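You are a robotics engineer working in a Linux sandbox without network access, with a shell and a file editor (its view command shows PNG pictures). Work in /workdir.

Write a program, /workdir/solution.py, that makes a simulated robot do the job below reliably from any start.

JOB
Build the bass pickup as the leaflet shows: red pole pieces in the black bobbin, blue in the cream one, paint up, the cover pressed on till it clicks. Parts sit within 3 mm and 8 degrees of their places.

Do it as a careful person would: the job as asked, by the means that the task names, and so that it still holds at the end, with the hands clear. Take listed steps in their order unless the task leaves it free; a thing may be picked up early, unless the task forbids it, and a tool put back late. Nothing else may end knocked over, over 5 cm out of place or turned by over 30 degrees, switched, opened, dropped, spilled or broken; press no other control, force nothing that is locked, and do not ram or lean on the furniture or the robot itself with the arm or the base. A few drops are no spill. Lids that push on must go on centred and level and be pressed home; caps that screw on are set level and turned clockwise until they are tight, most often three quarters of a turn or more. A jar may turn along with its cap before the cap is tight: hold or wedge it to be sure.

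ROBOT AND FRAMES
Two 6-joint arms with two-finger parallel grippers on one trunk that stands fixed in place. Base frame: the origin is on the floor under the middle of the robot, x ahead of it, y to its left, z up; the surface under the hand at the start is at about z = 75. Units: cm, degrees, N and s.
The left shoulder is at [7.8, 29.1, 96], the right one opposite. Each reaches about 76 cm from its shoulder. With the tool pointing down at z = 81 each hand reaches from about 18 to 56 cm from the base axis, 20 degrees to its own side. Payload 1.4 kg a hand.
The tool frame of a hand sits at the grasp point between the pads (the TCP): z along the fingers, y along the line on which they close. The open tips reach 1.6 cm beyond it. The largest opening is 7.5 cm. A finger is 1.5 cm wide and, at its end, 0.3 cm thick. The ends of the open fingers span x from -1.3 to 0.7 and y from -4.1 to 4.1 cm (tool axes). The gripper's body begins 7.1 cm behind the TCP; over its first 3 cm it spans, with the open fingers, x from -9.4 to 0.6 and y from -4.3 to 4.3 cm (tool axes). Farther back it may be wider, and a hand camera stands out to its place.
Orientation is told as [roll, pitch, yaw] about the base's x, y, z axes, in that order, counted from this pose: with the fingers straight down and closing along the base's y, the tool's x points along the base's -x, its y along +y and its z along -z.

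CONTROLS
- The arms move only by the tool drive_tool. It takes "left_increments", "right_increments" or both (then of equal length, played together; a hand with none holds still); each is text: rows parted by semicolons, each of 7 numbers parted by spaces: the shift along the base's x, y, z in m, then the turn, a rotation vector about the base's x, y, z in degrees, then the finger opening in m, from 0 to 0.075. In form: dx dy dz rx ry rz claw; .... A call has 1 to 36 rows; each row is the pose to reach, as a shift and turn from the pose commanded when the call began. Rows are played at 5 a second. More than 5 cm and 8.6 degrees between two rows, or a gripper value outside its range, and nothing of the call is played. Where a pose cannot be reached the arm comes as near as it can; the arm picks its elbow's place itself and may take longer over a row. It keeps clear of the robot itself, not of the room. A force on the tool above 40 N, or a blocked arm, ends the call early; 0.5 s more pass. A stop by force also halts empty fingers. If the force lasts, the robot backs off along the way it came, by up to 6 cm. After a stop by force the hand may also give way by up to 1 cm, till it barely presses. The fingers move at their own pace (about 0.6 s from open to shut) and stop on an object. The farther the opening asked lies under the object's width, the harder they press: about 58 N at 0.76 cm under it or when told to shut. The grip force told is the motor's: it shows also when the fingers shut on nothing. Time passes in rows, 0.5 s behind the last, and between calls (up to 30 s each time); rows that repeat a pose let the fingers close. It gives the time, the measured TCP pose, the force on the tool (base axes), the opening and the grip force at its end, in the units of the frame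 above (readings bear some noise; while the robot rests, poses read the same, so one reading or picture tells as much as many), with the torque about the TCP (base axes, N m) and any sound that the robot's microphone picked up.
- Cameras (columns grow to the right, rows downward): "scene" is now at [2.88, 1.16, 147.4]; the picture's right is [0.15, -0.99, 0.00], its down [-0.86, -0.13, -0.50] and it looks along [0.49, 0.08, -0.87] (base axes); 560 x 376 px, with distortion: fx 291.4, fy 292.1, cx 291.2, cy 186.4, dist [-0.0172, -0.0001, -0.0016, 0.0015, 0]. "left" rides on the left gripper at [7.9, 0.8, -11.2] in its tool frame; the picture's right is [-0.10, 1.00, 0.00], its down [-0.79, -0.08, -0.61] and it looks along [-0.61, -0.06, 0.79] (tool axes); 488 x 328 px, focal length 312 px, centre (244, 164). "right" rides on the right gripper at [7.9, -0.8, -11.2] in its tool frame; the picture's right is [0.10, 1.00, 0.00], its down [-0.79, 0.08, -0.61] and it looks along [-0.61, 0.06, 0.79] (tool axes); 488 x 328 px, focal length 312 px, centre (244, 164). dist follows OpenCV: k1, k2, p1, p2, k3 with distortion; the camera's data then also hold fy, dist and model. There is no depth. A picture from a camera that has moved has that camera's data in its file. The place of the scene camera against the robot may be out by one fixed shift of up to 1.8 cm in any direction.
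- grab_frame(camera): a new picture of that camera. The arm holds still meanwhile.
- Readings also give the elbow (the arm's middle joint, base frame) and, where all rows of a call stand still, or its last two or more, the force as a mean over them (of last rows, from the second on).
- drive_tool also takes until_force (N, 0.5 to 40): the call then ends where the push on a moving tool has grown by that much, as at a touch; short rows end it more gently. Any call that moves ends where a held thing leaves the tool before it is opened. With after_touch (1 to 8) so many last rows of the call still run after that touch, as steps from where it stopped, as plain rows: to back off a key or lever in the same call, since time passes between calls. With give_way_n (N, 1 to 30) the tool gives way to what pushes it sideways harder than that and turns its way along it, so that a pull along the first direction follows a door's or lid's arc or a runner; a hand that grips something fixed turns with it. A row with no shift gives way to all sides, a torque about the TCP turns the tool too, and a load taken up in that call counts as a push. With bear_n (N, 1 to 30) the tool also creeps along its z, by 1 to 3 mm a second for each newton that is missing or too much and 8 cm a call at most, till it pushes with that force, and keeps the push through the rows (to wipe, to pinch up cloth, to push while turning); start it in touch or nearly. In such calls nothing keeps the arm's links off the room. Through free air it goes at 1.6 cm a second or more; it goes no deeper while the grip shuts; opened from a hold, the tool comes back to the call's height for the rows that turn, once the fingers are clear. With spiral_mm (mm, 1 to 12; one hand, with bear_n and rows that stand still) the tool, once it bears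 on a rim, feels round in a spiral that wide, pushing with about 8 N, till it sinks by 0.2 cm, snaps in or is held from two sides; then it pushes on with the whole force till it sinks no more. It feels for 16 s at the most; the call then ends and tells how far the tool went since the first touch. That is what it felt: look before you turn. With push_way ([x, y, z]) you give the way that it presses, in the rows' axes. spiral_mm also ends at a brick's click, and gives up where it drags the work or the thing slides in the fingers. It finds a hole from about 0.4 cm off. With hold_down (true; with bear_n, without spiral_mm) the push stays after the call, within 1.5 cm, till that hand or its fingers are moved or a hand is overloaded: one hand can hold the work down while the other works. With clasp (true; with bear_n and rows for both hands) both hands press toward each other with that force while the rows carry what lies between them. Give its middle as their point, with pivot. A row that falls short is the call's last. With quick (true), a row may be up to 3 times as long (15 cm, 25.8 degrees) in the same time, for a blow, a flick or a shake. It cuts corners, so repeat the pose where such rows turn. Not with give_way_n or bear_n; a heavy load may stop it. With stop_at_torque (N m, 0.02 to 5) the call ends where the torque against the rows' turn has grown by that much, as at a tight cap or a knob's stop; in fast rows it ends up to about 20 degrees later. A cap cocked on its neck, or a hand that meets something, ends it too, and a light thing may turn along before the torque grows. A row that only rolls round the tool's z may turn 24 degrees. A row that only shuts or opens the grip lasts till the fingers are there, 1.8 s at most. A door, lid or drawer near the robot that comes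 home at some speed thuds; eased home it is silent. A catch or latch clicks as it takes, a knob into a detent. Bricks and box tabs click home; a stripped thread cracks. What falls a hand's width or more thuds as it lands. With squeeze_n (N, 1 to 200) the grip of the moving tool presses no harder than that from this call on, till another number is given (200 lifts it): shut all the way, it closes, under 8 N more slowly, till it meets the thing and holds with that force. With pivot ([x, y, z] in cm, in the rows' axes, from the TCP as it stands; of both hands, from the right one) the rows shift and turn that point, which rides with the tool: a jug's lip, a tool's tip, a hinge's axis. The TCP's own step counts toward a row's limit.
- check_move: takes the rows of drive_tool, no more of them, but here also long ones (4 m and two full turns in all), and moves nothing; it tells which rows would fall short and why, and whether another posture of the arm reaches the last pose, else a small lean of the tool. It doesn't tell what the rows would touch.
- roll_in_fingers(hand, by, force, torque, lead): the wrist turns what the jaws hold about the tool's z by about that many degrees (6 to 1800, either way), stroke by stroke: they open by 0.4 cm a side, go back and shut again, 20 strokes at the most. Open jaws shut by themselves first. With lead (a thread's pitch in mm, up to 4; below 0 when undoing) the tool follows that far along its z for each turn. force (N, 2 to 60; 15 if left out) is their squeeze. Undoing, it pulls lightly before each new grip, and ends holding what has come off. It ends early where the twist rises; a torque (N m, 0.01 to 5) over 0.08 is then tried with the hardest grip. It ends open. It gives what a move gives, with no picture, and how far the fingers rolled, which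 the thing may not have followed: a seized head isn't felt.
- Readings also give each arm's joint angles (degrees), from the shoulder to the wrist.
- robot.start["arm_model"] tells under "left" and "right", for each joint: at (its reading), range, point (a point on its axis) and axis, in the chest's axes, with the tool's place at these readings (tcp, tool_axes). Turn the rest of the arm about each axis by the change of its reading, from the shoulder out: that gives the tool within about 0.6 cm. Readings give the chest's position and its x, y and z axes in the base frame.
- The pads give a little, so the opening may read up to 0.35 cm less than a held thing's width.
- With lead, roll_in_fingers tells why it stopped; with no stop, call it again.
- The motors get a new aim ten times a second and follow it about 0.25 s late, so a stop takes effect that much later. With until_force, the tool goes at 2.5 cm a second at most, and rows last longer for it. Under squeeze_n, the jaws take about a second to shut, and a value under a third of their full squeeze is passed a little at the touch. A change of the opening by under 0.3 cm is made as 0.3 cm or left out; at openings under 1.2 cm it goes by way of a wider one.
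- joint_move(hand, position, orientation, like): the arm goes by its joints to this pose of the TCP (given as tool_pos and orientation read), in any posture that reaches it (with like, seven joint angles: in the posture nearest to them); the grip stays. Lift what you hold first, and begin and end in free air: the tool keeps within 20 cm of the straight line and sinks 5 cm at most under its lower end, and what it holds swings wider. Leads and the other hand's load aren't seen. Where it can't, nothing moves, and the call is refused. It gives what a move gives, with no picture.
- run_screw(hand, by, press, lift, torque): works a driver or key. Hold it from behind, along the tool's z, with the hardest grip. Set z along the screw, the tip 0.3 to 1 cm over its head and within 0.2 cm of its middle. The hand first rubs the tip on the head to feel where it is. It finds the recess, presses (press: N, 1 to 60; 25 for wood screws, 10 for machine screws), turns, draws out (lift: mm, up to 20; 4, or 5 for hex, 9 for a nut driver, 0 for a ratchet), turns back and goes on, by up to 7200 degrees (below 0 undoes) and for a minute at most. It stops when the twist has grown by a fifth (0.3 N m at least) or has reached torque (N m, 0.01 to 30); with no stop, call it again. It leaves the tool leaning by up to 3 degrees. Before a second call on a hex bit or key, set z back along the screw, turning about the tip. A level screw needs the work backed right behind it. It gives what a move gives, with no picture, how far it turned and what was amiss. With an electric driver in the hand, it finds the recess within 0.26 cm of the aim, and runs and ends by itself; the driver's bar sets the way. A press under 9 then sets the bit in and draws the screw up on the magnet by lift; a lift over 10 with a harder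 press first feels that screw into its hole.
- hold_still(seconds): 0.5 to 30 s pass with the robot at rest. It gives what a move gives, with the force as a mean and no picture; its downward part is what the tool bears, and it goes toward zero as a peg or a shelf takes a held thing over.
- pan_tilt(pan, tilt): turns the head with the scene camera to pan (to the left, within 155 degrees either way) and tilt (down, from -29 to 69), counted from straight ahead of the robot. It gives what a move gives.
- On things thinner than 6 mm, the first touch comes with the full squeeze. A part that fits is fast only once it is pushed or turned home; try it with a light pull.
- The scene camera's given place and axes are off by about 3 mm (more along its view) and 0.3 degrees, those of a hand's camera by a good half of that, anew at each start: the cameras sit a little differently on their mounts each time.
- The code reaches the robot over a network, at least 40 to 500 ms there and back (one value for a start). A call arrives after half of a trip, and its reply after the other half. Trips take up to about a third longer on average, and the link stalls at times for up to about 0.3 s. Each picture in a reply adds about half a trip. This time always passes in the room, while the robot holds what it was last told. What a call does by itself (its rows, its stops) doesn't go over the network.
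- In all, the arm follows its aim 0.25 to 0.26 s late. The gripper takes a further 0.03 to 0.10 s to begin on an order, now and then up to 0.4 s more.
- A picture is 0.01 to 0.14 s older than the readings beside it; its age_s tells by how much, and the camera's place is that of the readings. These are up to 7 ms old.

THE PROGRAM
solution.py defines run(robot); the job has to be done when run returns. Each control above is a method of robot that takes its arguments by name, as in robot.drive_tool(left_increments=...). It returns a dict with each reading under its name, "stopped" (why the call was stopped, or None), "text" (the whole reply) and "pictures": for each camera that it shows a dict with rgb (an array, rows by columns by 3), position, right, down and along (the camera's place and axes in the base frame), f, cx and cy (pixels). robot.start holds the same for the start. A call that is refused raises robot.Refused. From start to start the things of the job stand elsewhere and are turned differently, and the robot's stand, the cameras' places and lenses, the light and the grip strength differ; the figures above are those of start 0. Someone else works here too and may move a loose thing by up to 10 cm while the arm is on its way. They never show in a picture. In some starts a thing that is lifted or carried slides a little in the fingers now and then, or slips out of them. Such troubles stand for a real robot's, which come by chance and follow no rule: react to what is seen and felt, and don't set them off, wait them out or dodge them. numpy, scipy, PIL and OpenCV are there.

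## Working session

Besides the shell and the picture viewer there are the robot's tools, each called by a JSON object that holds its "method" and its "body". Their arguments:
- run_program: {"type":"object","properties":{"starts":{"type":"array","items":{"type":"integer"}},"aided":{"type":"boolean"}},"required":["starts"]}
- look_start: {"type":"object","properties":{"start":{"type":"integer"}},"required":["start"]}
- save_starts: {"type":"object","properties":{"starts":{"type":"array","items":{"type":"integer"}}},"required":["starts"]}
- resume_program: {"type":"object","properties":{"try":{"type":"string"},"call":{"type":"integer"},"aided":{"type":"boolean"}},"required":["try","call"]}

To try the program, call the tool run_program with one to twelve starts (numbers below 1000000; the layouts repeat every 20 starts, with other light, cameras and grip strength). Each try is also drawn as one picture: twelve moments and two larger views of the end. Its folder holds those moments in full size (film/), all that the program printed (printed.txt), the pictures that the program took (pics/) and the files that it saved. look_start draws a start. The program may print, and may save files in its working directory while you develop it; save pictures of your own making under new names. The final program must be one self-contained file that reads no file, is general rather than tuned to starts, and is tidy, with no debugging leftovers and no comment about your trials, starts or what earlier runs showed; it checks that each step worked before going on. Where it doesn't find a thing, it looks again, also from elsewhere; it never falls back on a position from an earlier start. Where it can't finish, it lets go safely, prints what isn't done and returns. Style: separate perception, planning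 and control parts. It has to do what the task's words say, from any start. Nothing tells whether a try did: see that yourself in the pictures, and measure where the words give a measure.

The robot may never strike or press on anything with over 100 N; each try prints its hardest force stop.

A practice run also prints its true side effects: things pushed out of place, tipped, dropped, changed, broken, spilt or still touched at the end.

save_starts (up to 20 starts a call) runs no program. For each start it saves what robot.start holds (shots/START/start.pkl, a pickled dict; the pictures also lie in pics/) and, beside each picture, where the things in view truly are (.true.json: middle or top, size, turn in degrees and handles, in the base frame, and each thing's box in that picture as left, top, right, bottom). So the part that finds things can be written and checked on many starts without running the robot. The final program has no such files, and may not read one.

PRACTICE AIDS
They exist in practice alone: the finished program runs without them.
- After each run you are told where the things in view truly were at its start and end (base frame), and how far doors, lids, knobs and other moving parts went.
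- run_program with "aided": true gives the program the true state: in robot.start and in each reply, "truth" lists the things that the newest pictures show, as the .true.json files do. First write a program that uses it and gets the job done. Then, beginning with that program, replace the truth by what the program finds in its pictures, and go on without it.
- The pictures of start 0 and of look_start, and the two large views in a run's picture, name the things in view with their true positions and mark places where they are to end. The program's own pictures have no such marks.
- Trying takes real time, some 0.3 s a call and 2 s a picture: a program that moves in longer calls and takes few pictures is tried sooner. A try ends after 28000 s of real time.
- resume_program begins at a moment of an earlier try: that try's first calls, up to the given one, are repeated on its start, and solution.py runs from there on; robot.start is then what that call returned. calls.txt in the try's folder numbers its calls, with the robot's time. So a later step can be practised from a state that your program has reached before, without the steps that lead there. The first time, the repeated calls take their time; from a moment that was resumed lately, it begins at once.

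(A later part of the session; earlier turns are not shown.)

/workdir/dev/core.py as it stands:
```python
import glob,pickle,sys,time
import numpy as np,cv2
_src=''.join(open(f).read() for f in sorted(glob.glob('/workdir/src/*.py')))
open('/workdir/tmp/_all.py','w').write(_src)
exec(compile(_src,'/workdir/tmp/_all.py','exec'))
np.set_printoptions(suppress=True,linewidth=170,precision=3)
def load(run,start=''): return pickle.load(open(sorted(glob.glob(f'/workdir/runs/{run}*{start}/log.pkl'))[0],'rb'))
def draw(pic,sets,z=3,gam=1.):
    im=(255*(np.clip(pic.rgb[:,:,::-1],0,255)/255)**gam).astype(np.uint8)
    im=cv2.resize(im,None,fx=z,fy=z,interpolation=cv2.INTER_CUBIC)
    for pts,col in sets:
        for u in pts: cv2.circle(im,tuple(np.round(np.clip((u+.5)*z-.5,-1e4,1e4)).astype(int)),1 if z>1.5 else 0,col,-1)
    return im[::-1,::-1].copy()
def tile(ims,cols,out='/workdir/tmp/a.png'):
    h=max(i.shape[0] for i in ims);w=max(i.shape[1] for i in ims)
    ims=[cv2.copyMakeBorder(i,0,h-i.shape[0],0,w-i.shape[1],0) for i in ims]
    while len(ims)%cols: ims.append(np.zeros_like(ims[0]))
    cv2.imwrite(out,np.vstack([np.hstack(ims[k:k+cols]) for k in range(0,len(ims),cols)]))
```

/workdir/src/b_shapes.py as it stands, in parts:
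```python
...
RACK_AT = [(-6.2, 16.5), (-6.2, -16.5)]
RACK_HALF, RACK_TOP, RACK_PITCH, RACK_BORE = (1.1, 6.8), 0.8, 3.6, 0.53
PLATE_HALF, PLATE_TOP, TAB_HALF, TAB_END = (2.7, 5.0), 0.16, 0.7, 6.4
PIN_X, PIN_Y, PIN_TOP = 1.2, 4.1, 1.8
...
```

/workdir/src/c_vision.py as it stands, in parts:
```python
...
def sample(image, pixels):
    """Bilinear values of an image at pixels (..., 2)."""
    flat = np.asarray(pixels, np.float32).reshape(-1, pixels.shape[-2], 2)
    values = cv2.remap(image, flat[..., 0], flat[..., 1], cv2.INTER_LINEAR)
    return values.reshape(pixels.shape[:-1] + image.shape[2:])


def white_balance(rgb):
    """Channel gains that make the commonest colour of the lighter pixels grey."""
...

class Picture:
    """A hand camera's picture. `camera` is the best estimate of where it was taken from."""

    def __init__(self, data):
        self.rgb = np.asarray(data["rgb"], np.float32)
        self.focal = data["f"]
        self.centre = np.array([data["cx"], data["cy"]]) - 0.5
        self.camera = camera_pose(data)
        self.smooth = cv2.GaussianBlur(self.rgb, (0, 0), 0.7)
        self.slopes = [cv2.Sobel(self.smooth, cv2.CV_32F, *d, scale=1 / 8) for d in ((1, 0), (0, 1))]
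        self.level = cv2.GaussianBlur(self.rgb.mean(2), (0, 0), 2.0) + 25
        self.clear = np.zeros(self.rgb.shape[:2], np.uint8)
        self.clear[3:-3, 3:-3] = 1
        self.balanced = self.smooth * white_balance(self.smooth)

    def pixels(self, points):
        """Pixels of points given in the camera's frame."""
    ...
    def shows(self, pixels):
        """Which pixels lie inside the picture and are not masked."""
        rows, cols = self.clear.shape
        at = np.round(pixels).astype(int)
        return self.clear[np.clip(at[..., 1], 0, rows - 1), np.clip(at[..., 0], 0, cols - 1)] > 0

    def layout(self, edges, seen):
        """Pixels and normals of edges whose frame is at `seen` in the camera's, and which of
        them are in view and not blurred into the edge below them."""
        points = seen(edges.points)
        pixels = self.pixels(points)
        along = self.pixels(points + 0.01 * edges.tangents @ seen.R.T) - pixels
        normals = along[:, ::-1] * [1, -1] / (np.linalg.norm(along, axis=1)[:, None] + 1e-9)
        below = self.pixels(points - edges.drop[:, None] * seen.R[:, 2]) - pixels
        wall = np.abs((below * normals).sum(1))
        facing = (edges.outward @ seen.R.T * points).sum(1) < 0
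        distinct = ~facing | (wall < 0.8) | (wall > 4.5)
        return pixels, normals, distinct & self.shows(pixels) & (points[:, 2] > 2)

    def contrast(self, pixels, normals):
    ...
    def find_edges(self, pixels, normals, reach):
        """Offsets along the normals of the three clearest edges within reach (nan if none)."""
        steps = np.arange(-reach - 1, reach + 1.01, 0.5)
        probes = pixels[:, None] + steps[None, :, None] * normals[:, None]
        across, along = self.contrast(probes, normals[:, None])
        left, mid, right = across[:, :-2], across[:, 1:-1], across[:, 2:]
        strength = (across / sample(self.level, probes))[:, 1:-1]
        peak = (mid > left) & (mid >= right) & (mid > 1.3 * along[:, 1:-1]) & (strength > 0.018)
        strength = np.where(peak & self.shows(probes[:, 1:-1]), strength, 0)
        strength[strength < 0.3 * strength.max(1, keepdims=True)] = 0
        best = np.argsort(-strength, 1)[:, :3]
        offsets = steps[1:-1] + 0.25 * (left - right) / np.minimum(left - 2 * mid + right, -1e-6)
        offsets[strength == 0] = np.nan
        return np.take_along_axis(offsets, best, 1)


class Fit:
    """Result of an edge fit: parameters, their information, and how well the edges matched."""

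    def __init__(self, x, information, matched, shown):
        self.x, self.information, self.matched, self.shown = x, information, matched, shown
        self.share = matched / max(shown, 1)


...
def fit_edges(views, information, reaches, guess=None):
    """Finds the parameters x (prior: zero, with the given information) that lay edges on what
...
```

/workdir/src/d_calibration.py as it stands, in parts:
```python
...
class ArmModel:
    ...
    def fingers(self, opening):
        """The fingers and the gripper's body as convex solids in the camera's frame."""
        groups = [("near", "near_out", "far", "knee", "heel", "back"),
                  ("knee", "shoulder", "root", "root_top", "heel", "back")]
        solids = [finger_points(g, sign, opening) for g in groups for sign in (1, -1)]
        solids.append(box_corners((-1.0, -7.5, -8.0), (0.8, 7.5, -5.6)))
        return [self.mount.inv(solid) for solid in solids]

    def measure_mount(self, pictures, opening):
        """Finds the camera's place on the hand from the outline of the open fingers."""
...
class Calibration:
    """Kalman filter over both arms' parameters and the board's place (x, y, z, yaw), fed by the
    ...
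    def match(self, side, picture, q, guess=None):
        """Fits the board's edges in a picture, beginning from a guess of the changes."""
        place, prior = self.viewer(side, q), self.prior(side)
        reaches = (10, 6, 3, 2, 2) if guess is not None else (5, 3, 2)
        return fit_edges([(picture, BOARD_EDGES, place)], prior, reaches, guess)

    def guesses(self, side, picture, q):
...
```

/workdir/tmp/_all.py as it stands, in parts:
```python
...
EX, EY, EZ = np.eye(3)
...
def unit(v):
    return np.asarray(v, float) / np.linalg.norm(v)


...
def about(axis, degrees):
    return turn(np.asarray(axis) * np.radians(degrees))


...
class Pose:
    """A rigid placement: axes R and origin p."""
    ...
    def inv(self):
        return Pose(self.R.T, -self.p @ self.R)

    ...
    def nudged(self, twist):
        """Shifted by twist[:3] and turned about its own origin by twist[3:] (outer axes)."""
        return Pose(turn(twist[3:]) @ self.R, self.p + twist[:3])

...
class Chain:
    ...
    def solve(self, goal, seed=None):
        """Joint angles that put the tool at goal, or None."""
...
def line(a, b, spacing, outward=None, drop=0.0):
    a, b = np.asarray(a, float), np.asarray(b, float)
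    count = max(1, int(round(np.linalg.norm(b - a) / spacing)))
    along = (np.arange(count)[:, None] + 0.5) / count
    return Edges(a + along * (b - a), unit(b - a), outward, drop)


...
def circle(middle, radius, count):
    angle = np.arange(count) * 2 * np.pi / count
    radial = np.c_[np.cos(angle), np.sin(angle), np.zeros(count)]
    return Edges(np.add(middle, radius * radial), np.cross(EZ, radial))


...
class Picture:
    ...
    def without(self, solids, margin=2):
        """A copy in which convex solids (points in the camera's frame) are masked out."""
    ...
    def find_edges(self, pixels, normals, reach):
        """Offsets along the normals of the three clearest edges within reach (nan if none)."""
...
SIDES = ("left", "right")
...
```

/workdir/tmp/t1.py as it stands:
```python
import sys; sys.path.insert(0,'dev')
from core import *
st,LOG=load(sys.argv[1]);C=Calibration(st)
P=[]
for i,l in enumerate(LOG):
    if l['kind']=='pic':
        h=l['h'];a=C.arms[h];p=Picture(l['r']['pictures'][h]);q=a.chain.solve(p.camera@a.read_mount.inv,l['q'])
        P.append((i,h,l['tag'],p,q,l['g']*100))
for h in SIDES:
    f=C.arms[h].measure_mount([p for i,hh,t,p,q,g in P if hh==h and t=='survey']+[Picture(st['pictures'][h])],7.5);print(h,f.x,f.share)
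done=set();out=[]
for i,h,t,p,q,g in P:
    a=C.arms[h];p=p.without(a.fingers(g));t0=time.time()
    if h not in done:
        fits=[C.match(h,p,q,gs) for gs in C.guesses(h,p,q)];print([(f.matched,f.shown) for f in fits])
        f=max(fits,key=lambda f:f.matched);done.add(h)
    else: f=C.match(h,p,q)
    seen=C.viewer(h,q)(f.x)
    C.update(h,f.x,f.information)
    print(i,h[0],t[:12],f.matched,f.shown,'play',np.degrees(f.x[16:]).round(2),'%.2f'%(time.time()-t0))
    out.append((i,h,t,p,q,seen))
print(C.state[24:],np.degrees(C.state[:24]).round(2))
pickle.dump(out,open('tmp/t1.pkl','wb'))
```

```bash
cd /workdir; python3 - <<'E'
s=open('src/c_vision.py').read()
s=s.replace('''        strength = (across / sample(self.level, probes))[:, 1:-1]
''','''        strength = (across / np.maximum(sample(self.level, probes), 1))[:, 1:-1]
''')
s=s.replace('''class Fit:
''','''    def edge_maps(self):
        """For each of the edge directions, how near each pixel is to a clear edge (0 to 1)."""
        if not self.maps:
            gx, gy = self.slopes
            xx, xy, yy = (gx * gx).mean(2), (gx * gy).mean(2), (gy * gy).mean(2)
            size = np.sqrt(xx + yy)
            ridge = size > 0.75 * cv2.dilate(size, np.ones((3, 3)))
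            strength = np.clip((size / self.level - 0.008) / 0.025, 0, 1) * ridge
            direction = np.arctan2(2 * xy, xx - yy)
            for k in range(DIRECTIONS):
                agreement = np.clip((np.cos(direction - 2 * np.pi * k / DIRECTIONS) - 0.6) / 0.3, 0, 1)
                near = cv2.dilate(strength * agreement, np.ones((3, 3)))
                self.maps.append(cv2.GaussianBlur(near, (0, 0), 0.8))
        return np.where(self.clear > 0, np.array(self.maps) - 0.35, 0)

    def support(self, maps, pixels, normals):
        """How much speaks for edges at pixels (..., n, 2) with these normals."""
        bins = np.round(np.arctan2(normals[..., 1], normals[..., 0]) / np.pi * DIRECTIONS).astype(int)
        at = np.round(pixels).astype(int)
        return maps[bins % DIRECTIONS, np.clip(at[..., 1], 0, maps.shape[1] - 1),
                    np.clip(at[..., 0], 0, maps.shape[2] - 1)].sum(-1)


class Fit:
''').replace('''

    def edge_maps''','''
    def edge_maps''')
s=s.replace('''        self.balanced = self.smooth * white_balance(self.smooth)
''','''        self.balanced = self.smooth * white_balance(self.smooth)
        self.maps = []
''')
s=s.replace('''class Picture:
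''','''DIRECTIONS = 12


class Picture:
''')
s+='''def search_edges(view, information, count=3):
    """The best few distinct parameter guesses within the prior's reach, for one view."""
    picture, edges, place = view
    zero = np.zeros(len(information))
    pixels, normals, usable = picture.layout(edges, place(zero), border=30)
    if usable.sum() < 6:
        return [zero]
    keep = np.flatnonzero(usable)[::1 + usable.sum() // 220]
    points, pixels, normals = edges.points[keep], pixels[keep], normals[keep]
    root = np.linalg.cholesky(np.linalg.inv(information))
    flows = np.array([picture.pixels(place(1e-3 * column)(points)) - pixels for column in root.T]) / 1e-3
    basis, sizes, _ = np.linalg.svd(flows.reshape(len(zero), -1) / np.sqrt(len(keep)), full_matrices=False)
    basis, sizes = basis[:, :4], sizes[:4] + 1e-6
    step = 2.0
    while np.prod(2 * np.round(3.3 * sizes / step) + 1) > 30000:
        step *= 1.1
    ranges = [np.arange(-n, n + 1) * step / size for size, n in zip(sizes, np.round(3.3 * sizes / step))]
    grid = np.stack(np.meshgrid(*ranges), -1).reshape(-1, len(sizes))
    grid = grid[(grid ** 2).sum(1) < 15]
    flows = (basis.T @ flows.reshape(len(zero), -1)).astype(np.float32)
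    moved = (grid.astype(np.float32) @ flows).reshape(len(grid), -1, 2) + pixels.astype(np.float32)
    scores = picture.support(picture.edge_maps(), moved, normals) - 0.5 * (grid ** 2).sum(1)
    guesses = []
    while len(guesses) < count and scores.max() > -1e6:
        best = grid[scores.argmax()]
        guesses.append(root @ basis @ best)
        scores[np.linalg.norm((grid - best) * sizes, axis=1) < 2 * step] = -1e9
    return guesses


def track_edges(view, information):
    """The best fit of one view anywhere within the prior's reach."""
    fits = [fit_edges([view], information, (4, 3, 2), guess) for guess in search_edges(view, information)]
    return max(fits, key=lambda fit: fit.matched - 0.35 * fit.shown - 0.5 * fit.x @ information @ fit.x)


'''
s=s.replace('def layout(self, edges, seen):','def layout(self, edges, seen, border=0):')
s=s.replace('''        return pixels, normals, distinct & self.shows(pixels) & (points[:, 2] > 2)
''','''        inside = (np.abs(pixels - self.centre) < self.centre + border).all(1) if border else self.shows(pixels)
        return pixels, normals, distinct & inside & (points[:, 2] > 2)
''')
open('src/c_vision.py','w').write(s)
s=open('src/d_calibration.py').read()
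s=s.replace('''        reaches = (10, 6, 3, 2, 2) if guess is not None else (5, 3, 2)
        return fit_edges([(picture, BOARD_EDGES, place)], prior, reaches, guess)
''','''        if guess is None:
            return track_edges((picture, BOARD_EDGES, place), prior)
        return fit_edges([(picture, BOARD_EDGES, place)], prior, (10, 6, 3, 2, 2), guess)
''')
open('src/d_calibration.py','w').write(s)
E
time python3 tmp/t1.py 007
```

```text
left [-0.194  0.083  0.238] 0.8674242424242424
right [ 0.118  0.251 -0.176] 0.8636363636363636
[(175, 273), (89, 285)]
3 l survey 175 273 play [ 0.    0.01  0.   -0.03  0.01 -0.  ] 0.07
5 l survey 140 161 play [ 0.09  0.06  0.01 -0.04  0.04 -0.04] 0.06
[(200, 238)]
8 r survey 200 238 play [-0.01  0.   -0.   -0.01 -0.    0.02] 0.07
10 r survey 86 100 play [ 0.13  0.04  0.   -0.06  0.05 -0.08] 0.06
14 l calib 73 227 play [-0.31 -0.06 -0.06 -0.02  0.24 -0.06] 0.06
16 l calib 68 159 play [-0.22 -0.09 -0.03  0.09  0.18  0.02] 0.06
18 l calib 47 213 play [ 0.3   0.17  0.12  0.12 -0.28 -0.03] 0.06
20 l calib 44 172 play [-0.02 -0.15 -0.15 -0.26  0.02  0.06] 0.06
22 l calib 92 193 play [-0.25 -0.26 -0.14 -0.02  0.41 -0.5 ] 0.06
24 l calib 53 171 play [-0.36 -0.26 -0.22 -0.33  0.36 -0.25] 0.06
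26 l calib 64 213 play [-0.08  0.14  0.04 -0.05  0.29 -0.12] 0.06
28 l calib 76 224 play [-0.06 -0.09 -0.09 -0.1  -0.08 -0.07] 0.06
30 l calib 58 203 play [ 0.04 -0.04  0.    0.08  0.38 -0.53] 0.06
32 l calib 96 249 play [-0.1   0.07  0.04  0.01  0.08 -0.05] 0.06
34 l calib 66 230 play [-0.41  0.03  0.06  0.19  0.39 -0.11] 0.06
36 l calib 94 198 play [-0.06  0.02  0.06  0.21  0.2  -0.12] 0.06
38 l calib 78 227 play [ 0.26 -0.09 -0.01  0.23  0.76 -0.81] 0.06
40 l calib 90 235 play [-0.18 -0.02 -0.01 -0.01  0.12  0.05] 0.06
43 l near wound b 52 63 play [-0.25 -0.21 -0.2  -0.33  0.44 -0.25] 0.05
45 l close wound  31 39 play [-0.24 -0.3  -0.26 -0.34  0.46 -0.27] 0.05
48 l near pole pi 55 132 play [-0.22 -0.07 -0.16 -0.27  0.6  -0.32] 0.06
50 l close pole p 57 126 play [-0.14 -0.09 -0.23 -0.43  0.27 -0.23] 0.06
53 l near pole pi 21 21 play [-0.16 -0.2  -0.21 -0.36 -0.1   0.16] 0.05
55 l close pole p 16 16 play [-0.17 -0.25 -0.25 -0.37 -0.13  0.17] 0.05
58 l near pole pi 62 100 play [-0.19 -0.05 -0.03  0.02  0.21 -0.09] 0.05
60 l close pole p 46 67 play [-0.15 -0.13 -0.15 -0.24  0.05  0.03] 0.05
63 l near pole pi 13 111 play [ 0.09  0.04  0.04  0.06 -0.18  0.12] 0.05
65 l close pole p 38 97 play [-0.09 -0.23 -0.2  -0.34  0.02  0.01] 0.05
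68 l near wound b 57 86 play [-0.16 -0.29 -0.01  0.3  -0.22  0.07] 0.05
70 l close wound  41 70 play [-0.11 -0.18 -0.11 -0.1   0.01  0.09] 0.05
76 r calib 120 249 play [-0.12  0.08 -0.02 -0.04  0.04 -0.18] 0.06
78 r calib 148 197 play [-0.29  0.05  0.03  0.11  0.5  -0.39] 0.06
80 r calib 127 144 play [-0.16  0.07  0.1   0.21  0.34 -0.24] 0.05
82 r calib 140 177 play [-0.04 -0.03  0.    0.06  0.09 -0.1 ] 0.06
84 r calib 153 175 play [-0.26  0.03  0.01  0.02  0.15 -0.16] 0.06
86 r calib 174 243 play [ 0.19  0.17  0.04 -0.13  0.06 -0.14] 0.06
88 r calib 190 209 play [ 0.1   0.14  0.03  0.01  0.25 -0.22] 0.06
90 r calib 186 311 play [-0.12 -0.15 -0.08 -0.01  0.18 -0.44] 0.06
92 r calib 191 243 play [ 0.16 -0.04  0.11  0.28  0.18 -0.32] 0.06
94 r calib 182 247 play [ 0.03  0.01 -0.05  0.01  0.16 -0.21] 0.06
96 r calib 202 218 play [ 0.08  0.16  0.   -0.08  0.25 -0.21] 0.06
98 r calib 145 213 play [-0.01 -0.02 -0.01  0.06  0.14 -0.22] 0.06
100 r calib 187 240 play [ 0.09 -0.02 -0.01  0.01  0.06  0.01] 0.06
102 r calib 131 148 play [-0.08  0.05  0.08  0.1   0.11  0.05] 0.05
105 r near pole pi 42 80 play [-0.02 -0.   -0.03 -0.08 -0.01  0.02] 0.05
107 r close pole p 41 64 play [-0.01 -0.05 -0.05 -0.05  0.02 -0.01] 0.05
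110 r near pole pi 87 90 play [-0.24 -0.12 -0.05  0.01  0.09 -0.09] 0.06
112 r close pole p 107 115 play [-0.24 -0.01  0.01  0.01  0.15 -0.1 ] 0.05
115 r near pole pi 36 42 play [ 0.17  0.02  0.07  0.16 -0.17  0.03] 0.05
117 r close pole p 42 54 play [ 0.16 -0.01  0.08  0.24 -0.19  0.  ] 0.05
120 r near pole pi 23 26 play [-0.21 -0.12 -0.12 -0.22 -0.09  0.17] 0.05
122 r close pole p 19 21 play [-0.16 -0.1  -0.1  -0.16 -0.09  0.13] 0.05
125 r near pickup  115 117 play [-0.02 -0.1  -0.07 -0.09 -0.08  0.07] 0.05
127 r close pickup 74 79 play [-0.06 -0.05 -0.02  0.03 -0.01  0.02] 0.05
[44.48   2.194 77.107 -0.021] [ 1.03 -0.1  -2.13 -1.44  0.53 -0.98 -1.18  3.71  0.38 -0.49  0.13 -0.02 -1.31 -3.11 -0.35  1.72 -0.22  0.82  1.64  0.84  0.45 -0.3  -0.28  0.11]
real	0m5.380s
user	0m4.039s
sys	0m1.758s
```

```bash
cd /workdir; cat tmp/cal2.py | head -60; python3 -c "
import pickle;d=pickle.load(open('tmp/pose007.pkl','rb'));print(type(d),len(d));k=list(d)[0];print(k,d[k] if isinstance(d,dict) else '')"
```

```text
import sys; sys.path.insert(0,'dev')
from fitdev import *
run=sys.argv[1]
st,LOG=load(run);C={i:(R,t) for i,R,t in pickle.load(open(f'tmp/cal{run}.pkl','rb'))}
T=LOG[-1]['T'];b=np.array([t['centre'] for t in T if t['name']=='pickup baseplate'][0]);b[2]=76
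L,W,TW,z,TL=5,2.7,.7,.16,6.4;E=[]
for s in (1,-1):
    E+=[seg([s*W,-L,z],[s*W,L,z],24),seg([-W,s*L,z],[-TW-.1,s*L,z],5),seg([TW+.1,s*L,z],[W,s*L,z],5),seg([-TW,s*TL,z],[TW,s*TL,z],5),seg([TW,s*L,z],[TW,s*TL,z],4),seg([-TW,s*L,z],[-TW,s*TL,z],4)]
X,Tn=cat(E);X=X+b
POSE={}
for h in ('left','right'):
    k=Kin(st,h);v0=View(st['pictures'][h]);p,R=k.fk(k.q0);Rm=R.T@v0.R;tm=R.T@(v0.t-p)
    D=[]
    for i,l in enumerate(LOG):
        if l['kind']=='pic' and l['h']==h:
            v=View(l['r']['pictures'][h]);R=v.R@Rm.T;q=k.ik(v.t-R@tm,R,l['q'])[0]
            p,R,P,A=k.fk(q,True)
            lev=lambda j,pts:sum(m*np.cross(x-P[j],[0,0,-1])@A[j] for m,x in pts)/30
            up,fo,ha=(1,(P[1]+P[2])/2),(1,(P[2]+P[3])/2),(1.2,P[5])
            G=np.array([0,lev(1,[up,fo,ha])/3,lev(2,[fo,ha])/2,lev(3,[(1,(P[5]+p)/2)])*3,0,0])
            if i in C:
                u,n=normals(v,X,Tn,*C[i]);e,ok=measure(v,u,n,1.5)
            else: e=n=ok=None
            D.append((i,v,q,G,e,n,ok))
    DD=[d for d in D if d[4] is not None]
    def cam(z,q,G,dq=0):
        p,R=k.fk(q+z[:6]+G*np.r_[0,z[6:9],0,0]+dq);return R@rv(z[9:12])@Rm,p+R@(tm+z[12:15])
    for sig in (0.0001,0.2):
        def f(z):
            o=[z[:6]/np.radians(2),z[6:9]/np.radians(1),z[9:12]/np.radians(.3),z[12:15]/.2,z[15:]]
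            for j,(i,v,q,G,e,n,ok) in enumerate(DD):
                r=((v.proj(X,*cam(z,q,G,z[15+6*j:21+6*j]*np.radians(sig)))-e)*n).sum(1)[ok]
                o.append(r/np.sqrt(1+np.abs(r)/.5)/.7)
            return np.concatenate(o)
        s=least_squares(f,np.zeros(15+6*len(DD)),max_nfev=15);z=s.x
        print(h,sig,'cost',s.cost.round(1),'off',np.degrees(z[:9]).round(2),'mount',np.degrees(z[9:12]).round(2),z[12:15].round(2),'dq rms',(z[15:].reshape(-1,6).std(0)*sig).round(2))
    for i,v,q,G,e,n,ok in D: POSE[i]=cam(z,q,G)
    for j,(i,v,q,G,e,n,ok) in enumerate(DD): POSE[i]=cam(z,q,G,z[15+6*j:21+6*j]*np.radians(sig))
pickle.dump(POSE,open(f'tmp/pose{run}.pkl','wb'))
<class 'dict'> 54
3 (array([[ 0.11830905,  0.82283265,  0.55583217],
       [ 0.99276416, -0.10960039, -0.04906195],
       [ 0.02054965,  0.55761473, -0.82984548]]), array([ 26.16743771,  27.37026195, 111.50891566]))
```

```bash
cd /workdir; cat > dev/bundle.py <<'E'
from core import *
def bundle(views,model,dims,sig,reaches=(4,3,2,2,1.5,1.5),pose_sig=(1.,.05),verbose=True):
    """views: list of [picture, seen Pose]; model(dims)->Edges with fixed count"""
    names=list(dims);d=np.array([dims[n] for n in names],float);d0=d.copy();S=np.array([sig.get(n,.2) for n in names])
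    M=lambda d:model(dict(zip(names,d)))
    for reach in reaches:
        E=M(d);dE=[(M(d+1e-4*e).points-E.points)/1e-4 for e in np.eye(len(d))]
        H=np.diag(S**-2);g=-H@(d-d0);tm=ts=0
        for v in views:
            pic,seen=v
            info=np.diag(np.r_[[pose_sig[0]**-2]*3,[pose_sig[1]**-2]*3])
            f=fit_edges([(pic,E,lambda x:seen.nudged(x))],info,(reach,));seen=v[1]=seen.nudged(f.x);tm+=f.matched;ts+=f.shown
            u,n,ok=pic.layout(E,seen)
            if ok.sum()<10: continue
            P=E.points[ok];u=u[ok];n=n[ok]
            off=np.nan_to_num(pic.find_edges(u,n,reach),nan=1e3);gap=np.take_along_axis(off,np.abs(off).argmin(1)[:,None],1)[:,0]
            w=1/(1+(gap/max(.7,reach/2.5))**2)**2
            A=np.array([((pic.pixels(seen.nudged(1e-4*e)(P))-u)*n).sum(1)/1e-4 for e in np.eye(6)]).T
            B=np.array([((pic.pixels(seen(P+1e-4*de[ok]))-u)*n).sum(1)/1e-4 for de in dE]).T
            AA=np.linalg.inv(A.T@(A*w[:,None])+info);AB=A.T@(B*w[:,None])
            H+=B.T@(B*w[:,None])-AB.T@AA@AB;g+=B.T@(w*gap)-AB.T@AA@(A.T@(w*gap))
        d=d+np.linalg.solve(H,g)
    sd=np.sqrt(np.diag(np.linalg.inv(H)))
    if verbose: print(tm,ts,' '.join('%s=%.3f(%.3f)'%t for t in zip(names,d,sd)))
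    return dict(zip(names,d))
def fline(a,b,n,outward=None,drop=0.):
    a,b=np.array(a,float),np.array(b,float);return line(a,b,np.linalg.norm(b-a)/n,outward,drop)
def frect(m,half,n,drop):
    c=[np.add(m,[sx*half[0],sy*half[1],0]) for sx,sy in ((1,-1),(1,1),(-1,1),(-1,-1))]
    return sum(fline(a,b,k,np.cross(unit(b-a),EZ),drop) for a,b,k in zip(c,c[1:]+c[:1],[n[1],n[0]]*2))
def vline(x,y,z0,z1,n): return fline((x,y,z0),(x,y,z1),n)
E
cat > tmp/b1.py <<'E'
import sys; sys.path.insert(0,'dev')
from bundle import *
st,LOG=load('007');PO=pickle.load(open('tmp/pose007.pkl','rb'));C=Calibration(st)
for h in SIDES: C.arms[h].measure_mount([Picture(l['r']['pictures'][h]) for l in LOG if l['kind']=='pic' and l['h']==h and l['tag']=='survey'],7.5)
V=[]
for i,(R,t) in PO.items():
    l=LOG[i]
    if l['tag'] in('calib','survey'):
        p=Picture(l['r']['pictures'][l['h']]).without(C.arms[l['h']].fingers(l['g']*100));V.append([p,Pose(R,t).inv@Pose(None,(44.2,3,76))])
def model(d):
    E=frect((d['bx'],d['by'],0),(d['bw'],d['bl']),(26,64),1.)
    for s in (1,-1):
        m=(d['rx'],s*d['ry']+d['ry0'],d['rz'])
        E+=frect(m,(d['rw'],d['rl']),(5,26),.8)
        for k in (-1.5,-.5,.5,1.5): E+=circle(np.add(m,(0,k*d['rp'],0)),d['rr'],10)
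    z=d['pz'];W,L,TW,TL=d['pw'],d['pl'],d['tw'],d['tl']
    for s in (1,-1):
        E+=fline((s*W,-L,z),(s*W,L,z),30,(s,0,0),z)
        for t in (1,-1):
            E+=fline((t*(TW+.1),s*L,z),(t*W,s*L,z),6,(0,s,0),z)+fline((t*TW,s*(L+.1),z),(t*TW,s*TL,z),5,(t,0,0),z)
        E+=fline((-TW,s*TL,z),(TW,s*TL,z),5,(0,s,0),z)
    return E
dims=dict(bx=0,by=0,bw=10.5,bl=26,rx=-6.2,ry=16.5,ry0=0,rz=.8,rw=1.1,rl=6.8,rp=3.6,rr=.53,pz=.16,pw=2.7,pl=5,tw=.7,tl=6.4)
sig=dict(bx=.3,by=.01,bw=.01,bl=.01,rx=.5,ry=.5,ry0=.01)
d=bundle(V,model,dims,sig,reaches=(8,6,6,4,4,3,3,2,2,2,1.5,1.5))
E=model(d);ims=[]
for k in (0,4,8,13,18,22):
    p,s=V[k];u,n,ok=p.layout(E,s);ims.append(draw(p,[(u[ok],(0,255,0))],z=1.8))
tile(ims,2)
pickle.dump(V,open('tmp/V007.pkl','wb'))
E
python3 tmp/b1.py
```

```text
5133 5513 bx=0.038(0.016) by=-0.001(0.009) bw=10.498(0.009) bl=26.001(0.010) rx=-5.801(0.014) ry=16.511(0.027) ry0=-0.006(0.008) rz=0.841(0.021) rw=1.114(0.006) rl=6.828(0.015) rp=3.605(0.008) rr=0.473(0.004) pz=0.303(0.025) pw=2.697(0.006) pl=4.985(0.010) tw=0.699(0.006) tl=6.391(0.014)
```

View /workdir/tmp/a.png

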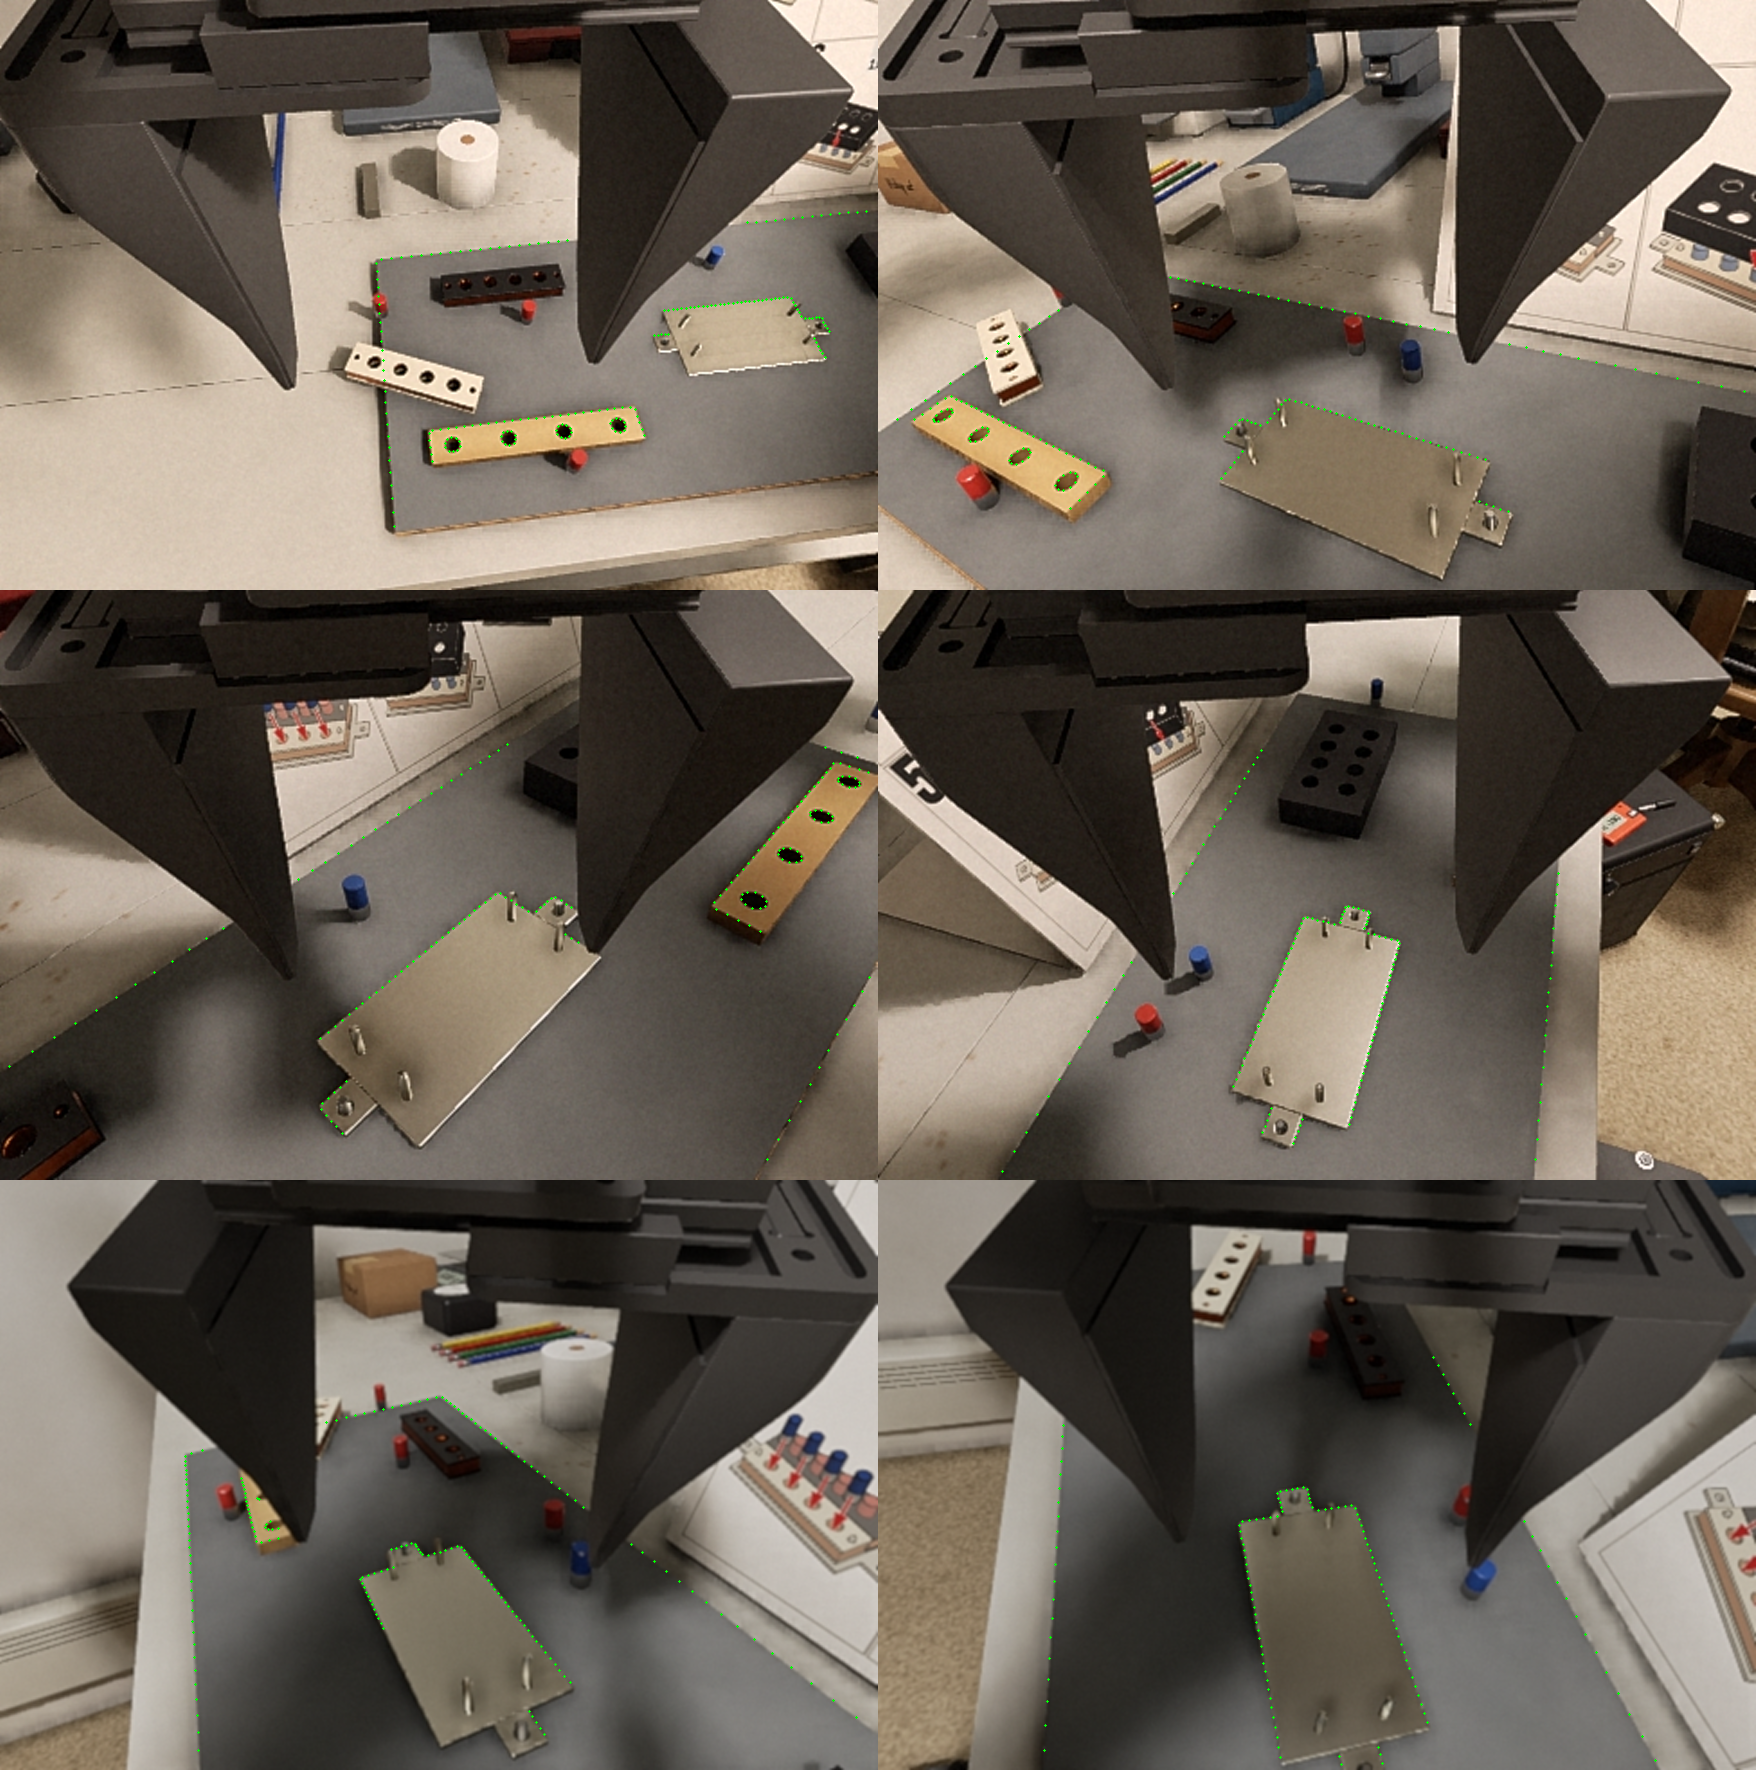

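```bash
cd /workdir; sed -i 's/RACK_AT = .*/RACK_AT = [(-5.8, 16.5), (-5.8, -16.5)]/; s/(1.1, 6.8), 0.8, 3.6, 0.53/(1.1, 6.8), 0.8, 3.6, 0.48/; s/(2.7, 5.0), 0.16, 0.7, 6.4/(2.7, 5.0), 0.3, 0.7, 6.4/' src/b_shapes.py; python3 tmp/t1.py 007 | awk '{printf "%s | ", $0; if (NR%2==0) print ""}' | sed 's/play//g; s/  */ /g'
```

```text
left [-0.194 0.083 0.238] 0.8674242424242424 | right [ 0.118 0.251 -0.176] 0.8636363636363636 | 
[(137, 200), (97, 234)] | 3 l survey 137 200 [ 0. 0.01 0.01 -0.01 0. -0. ] 0.07 | 
5 l survey 97 112 [ 0.05 0. 0.02 0.09 -0.03 -0.04] 0.06 | [(155, 168)] | 
8 r survey 155 168 [-0.02 0. -0. 0. -0.01 0. ] 0.07 | 10 r survey 67 78 [ 0.09 0.02 0.02 0.03 -0.09 0.01] 0.05 | 
14 l calib 191 207 [-0.3 -0.02 -0.01 0.23 0.36 -0.17] 0.06 | 16 l calib 109 174 [ 0.07 0.09 0.12 0.3 -0.04 0.29] 0.06 | 
18 l calib 173 194 [-0.18 0.11 0.15 0.37 0.19 -0.03] 0.06 | 20 l calib 138 148 [ 0.1 0.05 0.09 0.25 0.23 -0.27] 0.05 | 
22 l calib 196 205 [-0.21 -0.01 0.16 0.63 0.19 -0.12] 0.06 | 24 l calib 149 172 [-0.22 -0.15 -0.02 0.14 0.26 -0.12] 0.05 | 
26 l calib 174 185 [-0.22 0.13 0.06 0.01 0.33 -0.16] 0.05 | 28 l calib 224 238 [-0.2 -0.23 -0.06 0.24 0.33 -0.22] 0.06 | 
30 l calib 166 176 [-0.15 0. -0.08 -0.11 0.27 -0.24] 0.06 | 32 l calib 188 202 [ 0.02 -0.07 0.01 0.21 0.26 -0.12] 0.06 | 
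34 l calib 205 218 [ 0.18 0.11 0.01 -0.01 0.1 -0.17] 0.06 | 36 l calib 168 175 [-0.01 -0.1 -0. 0.25 0.07 -0.11] 0.05 | 
38 l calib 204 213 [-0.02 0.09 0.04 0.03 0.18 -0.09] 0.06 | 40 l calib 186 200 [ 0.04 -0.06 0.01 0.22 0.2 -0.05] 0.06 | 
43 l near wound b 65 66 [-0.25 -0.15 -0.05 0.12 -0.05 0.08] 0.05 | 45 l close wound 43 44 [-0.24 -0.14 -0.03 0.13 -0.03 0.03] 0.05 | 
48 l near pole pi 85 99 [-0.2 -0.09 -0.09 -0.06 0.12 -0.01] 0.05 | 50 l close pole p 80 95 [-0.16 -0.07 -0.08 -0.07 0.18 0.01] 0.06 | 
53 l near pole pi 29 31 [-0.02 -0.15 -0.16 -0.28 -0.22 0.2 ] 0.06 | 55 l close pole p 18 18 [-0.17 -0.13 -0.13 -0.2 -0.12 0.16] 0.05 | 
58 l near pole pi 99 104 [-0.08 -0.08 -0.01 0.13 -0.09 0.03] 0.05 | 60 l close pole p 60 62 [-0.17 -0.09 -0.03 0.07 -0. 0.01] 0.05 | 
63 l near pole pi 20 117 [ 0.35 0.17 0.16 0.33 -0.17 -0.01] 0.06 | 65 l close pole p 89 97 [-0. -0.52 -0.31 -0.22 -0. -0.06] 0.06 | 
68 l near wound b 88 95 [-0.16 -0.15 -0.11 -0.02 -0.24 0.2 ] 0.06 | 70 l close wound 65 74 [-0.15 -0.16 -0.13 -0.04 -0.1 0.15] 0.05 | 
76 r calib 194 211 [ 0. 0.07 0.01 0.04 0.21 -0.06] 0.06 | 78 r calib 192 198 [-0.11 0.05 0.03 -0.08 0.23 -0.05] 0.05 | 
80 r calib 140 148 [-0.04 0.08 0.06 0.02 0.08 -0.01] 0.06 | 82 r calib 169 176 [ 0.03 0.01 0.02 -0. 0.02 0.15] 0.05 | 
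84 r calib 142 158 [-0.13 0.01 0.01 0.01 0. 0.06] 0.05 | 86 r calib 188 209 [ 0.22 0.12 0.05 -0.03 0.03 -0.01] 0.05 | 
88 r calib 181 191 [ 0.11 0.06 -0. -0.02 0.05 -0.03] 0.06 | 90 r calib 257 282 [-0.04 -0.05 -0.06 -0.11 -0.01 0.24] 0.06 | 
92 r calib 235 244 [ 0.03 0.12 0.06 -0.05 0.18 0.01] 0.06 | 94 r calib 226 252 [ 0.12 -0.05 -0.07 -0.05 0.09 -0.01] 0.06 | 
96 r calib 160 167 [ 0.08 0.04 -0.02 -0.03 0.08 -0.15] 0.05 | 98 r calib 213 226 [ 0.12 -0.03 -0.01 -0.08 0.2 -0.24] 0.06 | 
100 r calib 177 183 [ 0.12 -0.05 0.02 0.09 0.04 0. ] 0.06 | 102 r calib 142 152 [-0.09 0.04 0.05 0.04 0.02 0.02] 0.05 | 
105 r near pole pi 76 79 [ 0.11 0.02 0.02 0.04 -0.09 0.01] 0.05 | 107 r close pole p 59 64 [ 0.09 -0.01 -0.02 -0.03 -0.09 0.01] 0.05 | 
110 r near pole pi 86 90 [-0.16 -0.07 -0.04 -0.04 0.08 0.03] 0.05 | 112 r close pole p 102 110 [-0.19 0.02 0. 0. 0.08 -0.01] 0.05 | 
115 r near pole pi 54 56 [-0.02 -0.08 -0.04 -0.03 -0.17 0.06] 0.05 | 117 r close pole p 53 56 [ 0.1 -0.05 -0.05 -0.01 -0.15 0.06] 0.05 | 
120 r near pole pi 25 27 [-0.15 -0.08 -0.08 -0.15 -0.06 0.12] 0.05 | 122 r close pole p 20 21 [-0.11 -0.07 -0.07 -0.12 -0.05 0.08] 0.05 | 
125 r near pickup 116 117 [ 0.03 -0.12 -0.05 0.02 -0.14 0.07] 0.06 | 127 r close pickup 76 80 [ 0. -0.08 -0.01 0.08 -0.07 0.02] 0.05 | 
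[43.203 3.761 76.166 0.017] [-0.68 0.28 -0.64 2.98 1.31 -0.22 -0.73 1.67 0.99 0.17 -0.19 0.14 0.85 -1.06 -0.29 1.05 -0.37 0.93 0.76 0.52 0.57 -0.36 -0.02 0.07] | 
```

```bash
cd /workdir; cat > tmp/b2.py <<'E'
import sys; sys.path.insert(0,'dev')
from bundle import *
D=pickle.load(open('tmp/t1.pkl','rb'));b=np.array([44.2,3,76])
def views(pose,maxd=30):
    V=[]
    for i,h,t,p,q,seen in D:
        s=seen@pose
        u=p.pixels(s.p)
        if i not in (16,63) and np.linalg.norm(s.p)<maxd and p.shows(u[None])[0]: V.append([p,s])
    return V
def bob(d):
    E=frect((0,0,0),(d['w'],d['l']),(8,36),.15)
    for k in (-1.5,-.5,.5,1.5): E+=circle((0,k*d['p'],0),d['r'],20)
    for s in (1,-1): E+=circle((0,s*d['py'],0),d['pr'],10)
    return E
def cov(d):
    E=frect((0,0,0),(d['w'],d['l']),(20,36),2.1)
    for k in (-1.5,-.5,.5,1.5):
        for s in (1,-1): E+=circle((s*d['px'],k*d['p'],0),d['r'],20)
    return E
ims=[]
for name,pose,model,dims,sig in [('cream',Pose(about(EZ,-25),np.array([43.5,26.9,77.2])-b),bob,dict(w=1.15,l=4.6,p=1.9,r=.535,py=4.1,pr=.23),dict(l=.01)),
    ('black',Pose(about(EZ,0),np.array([50.4,19.5,77.2])-b),bob,dict(w=1.15,l=4.6,p=1.9,r=.535,py=4.1,pr=.23),dict(l=.01)),
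    ('cover',Pose(about(EZ,0),np.array([48.2,-13.5,78.1])-b),cov,dict(w=2.6,l=4.85,p=1.9,r=.56,px=1.2),dict(l=.01))]:
    V=views(pose);print(name,len(V))
    d=bundle(V,model,dims,sig,reaches=(5,4,3,3,2,2,2,1.5,1.5),pose_sig=(.3,.02))
    E=model(d)
    for p,s in sorted(V,key=lambda v:np.linalg.norm(v[1].p))[:3]:
        u,n,ok=p.layout(E,s);im=draw(p,[(u[ok],(0,255,0))],z=3,gam=.6);c=((np.array([488,328])-p.pixels(s.p))*3)
        ims.append(cv2.getRectSubPix(im,(580,380),tuple(c)))
tile(ims,3)
E
python3 tmp/b2.py
```

```text
cream 4
577 578 w=1.159(0.010) l=4.600(0.010) p=1.897(0.008) r=0.490(0.004) py=4.144(0.017) pr=0.207(0.008)
black 8
1031 1145 w=1.155(0.008) l=4.600(0.009) p=1.909(0.007) r=0.505(0.004) py=4.167(0.015) pr=0.223(0.007)
cover 6
1252 1373 w=2.610(0.011) l=4.850(0.009) p=1.895(0.006) r=0.550(0.003) px=1.201(0.006)
```

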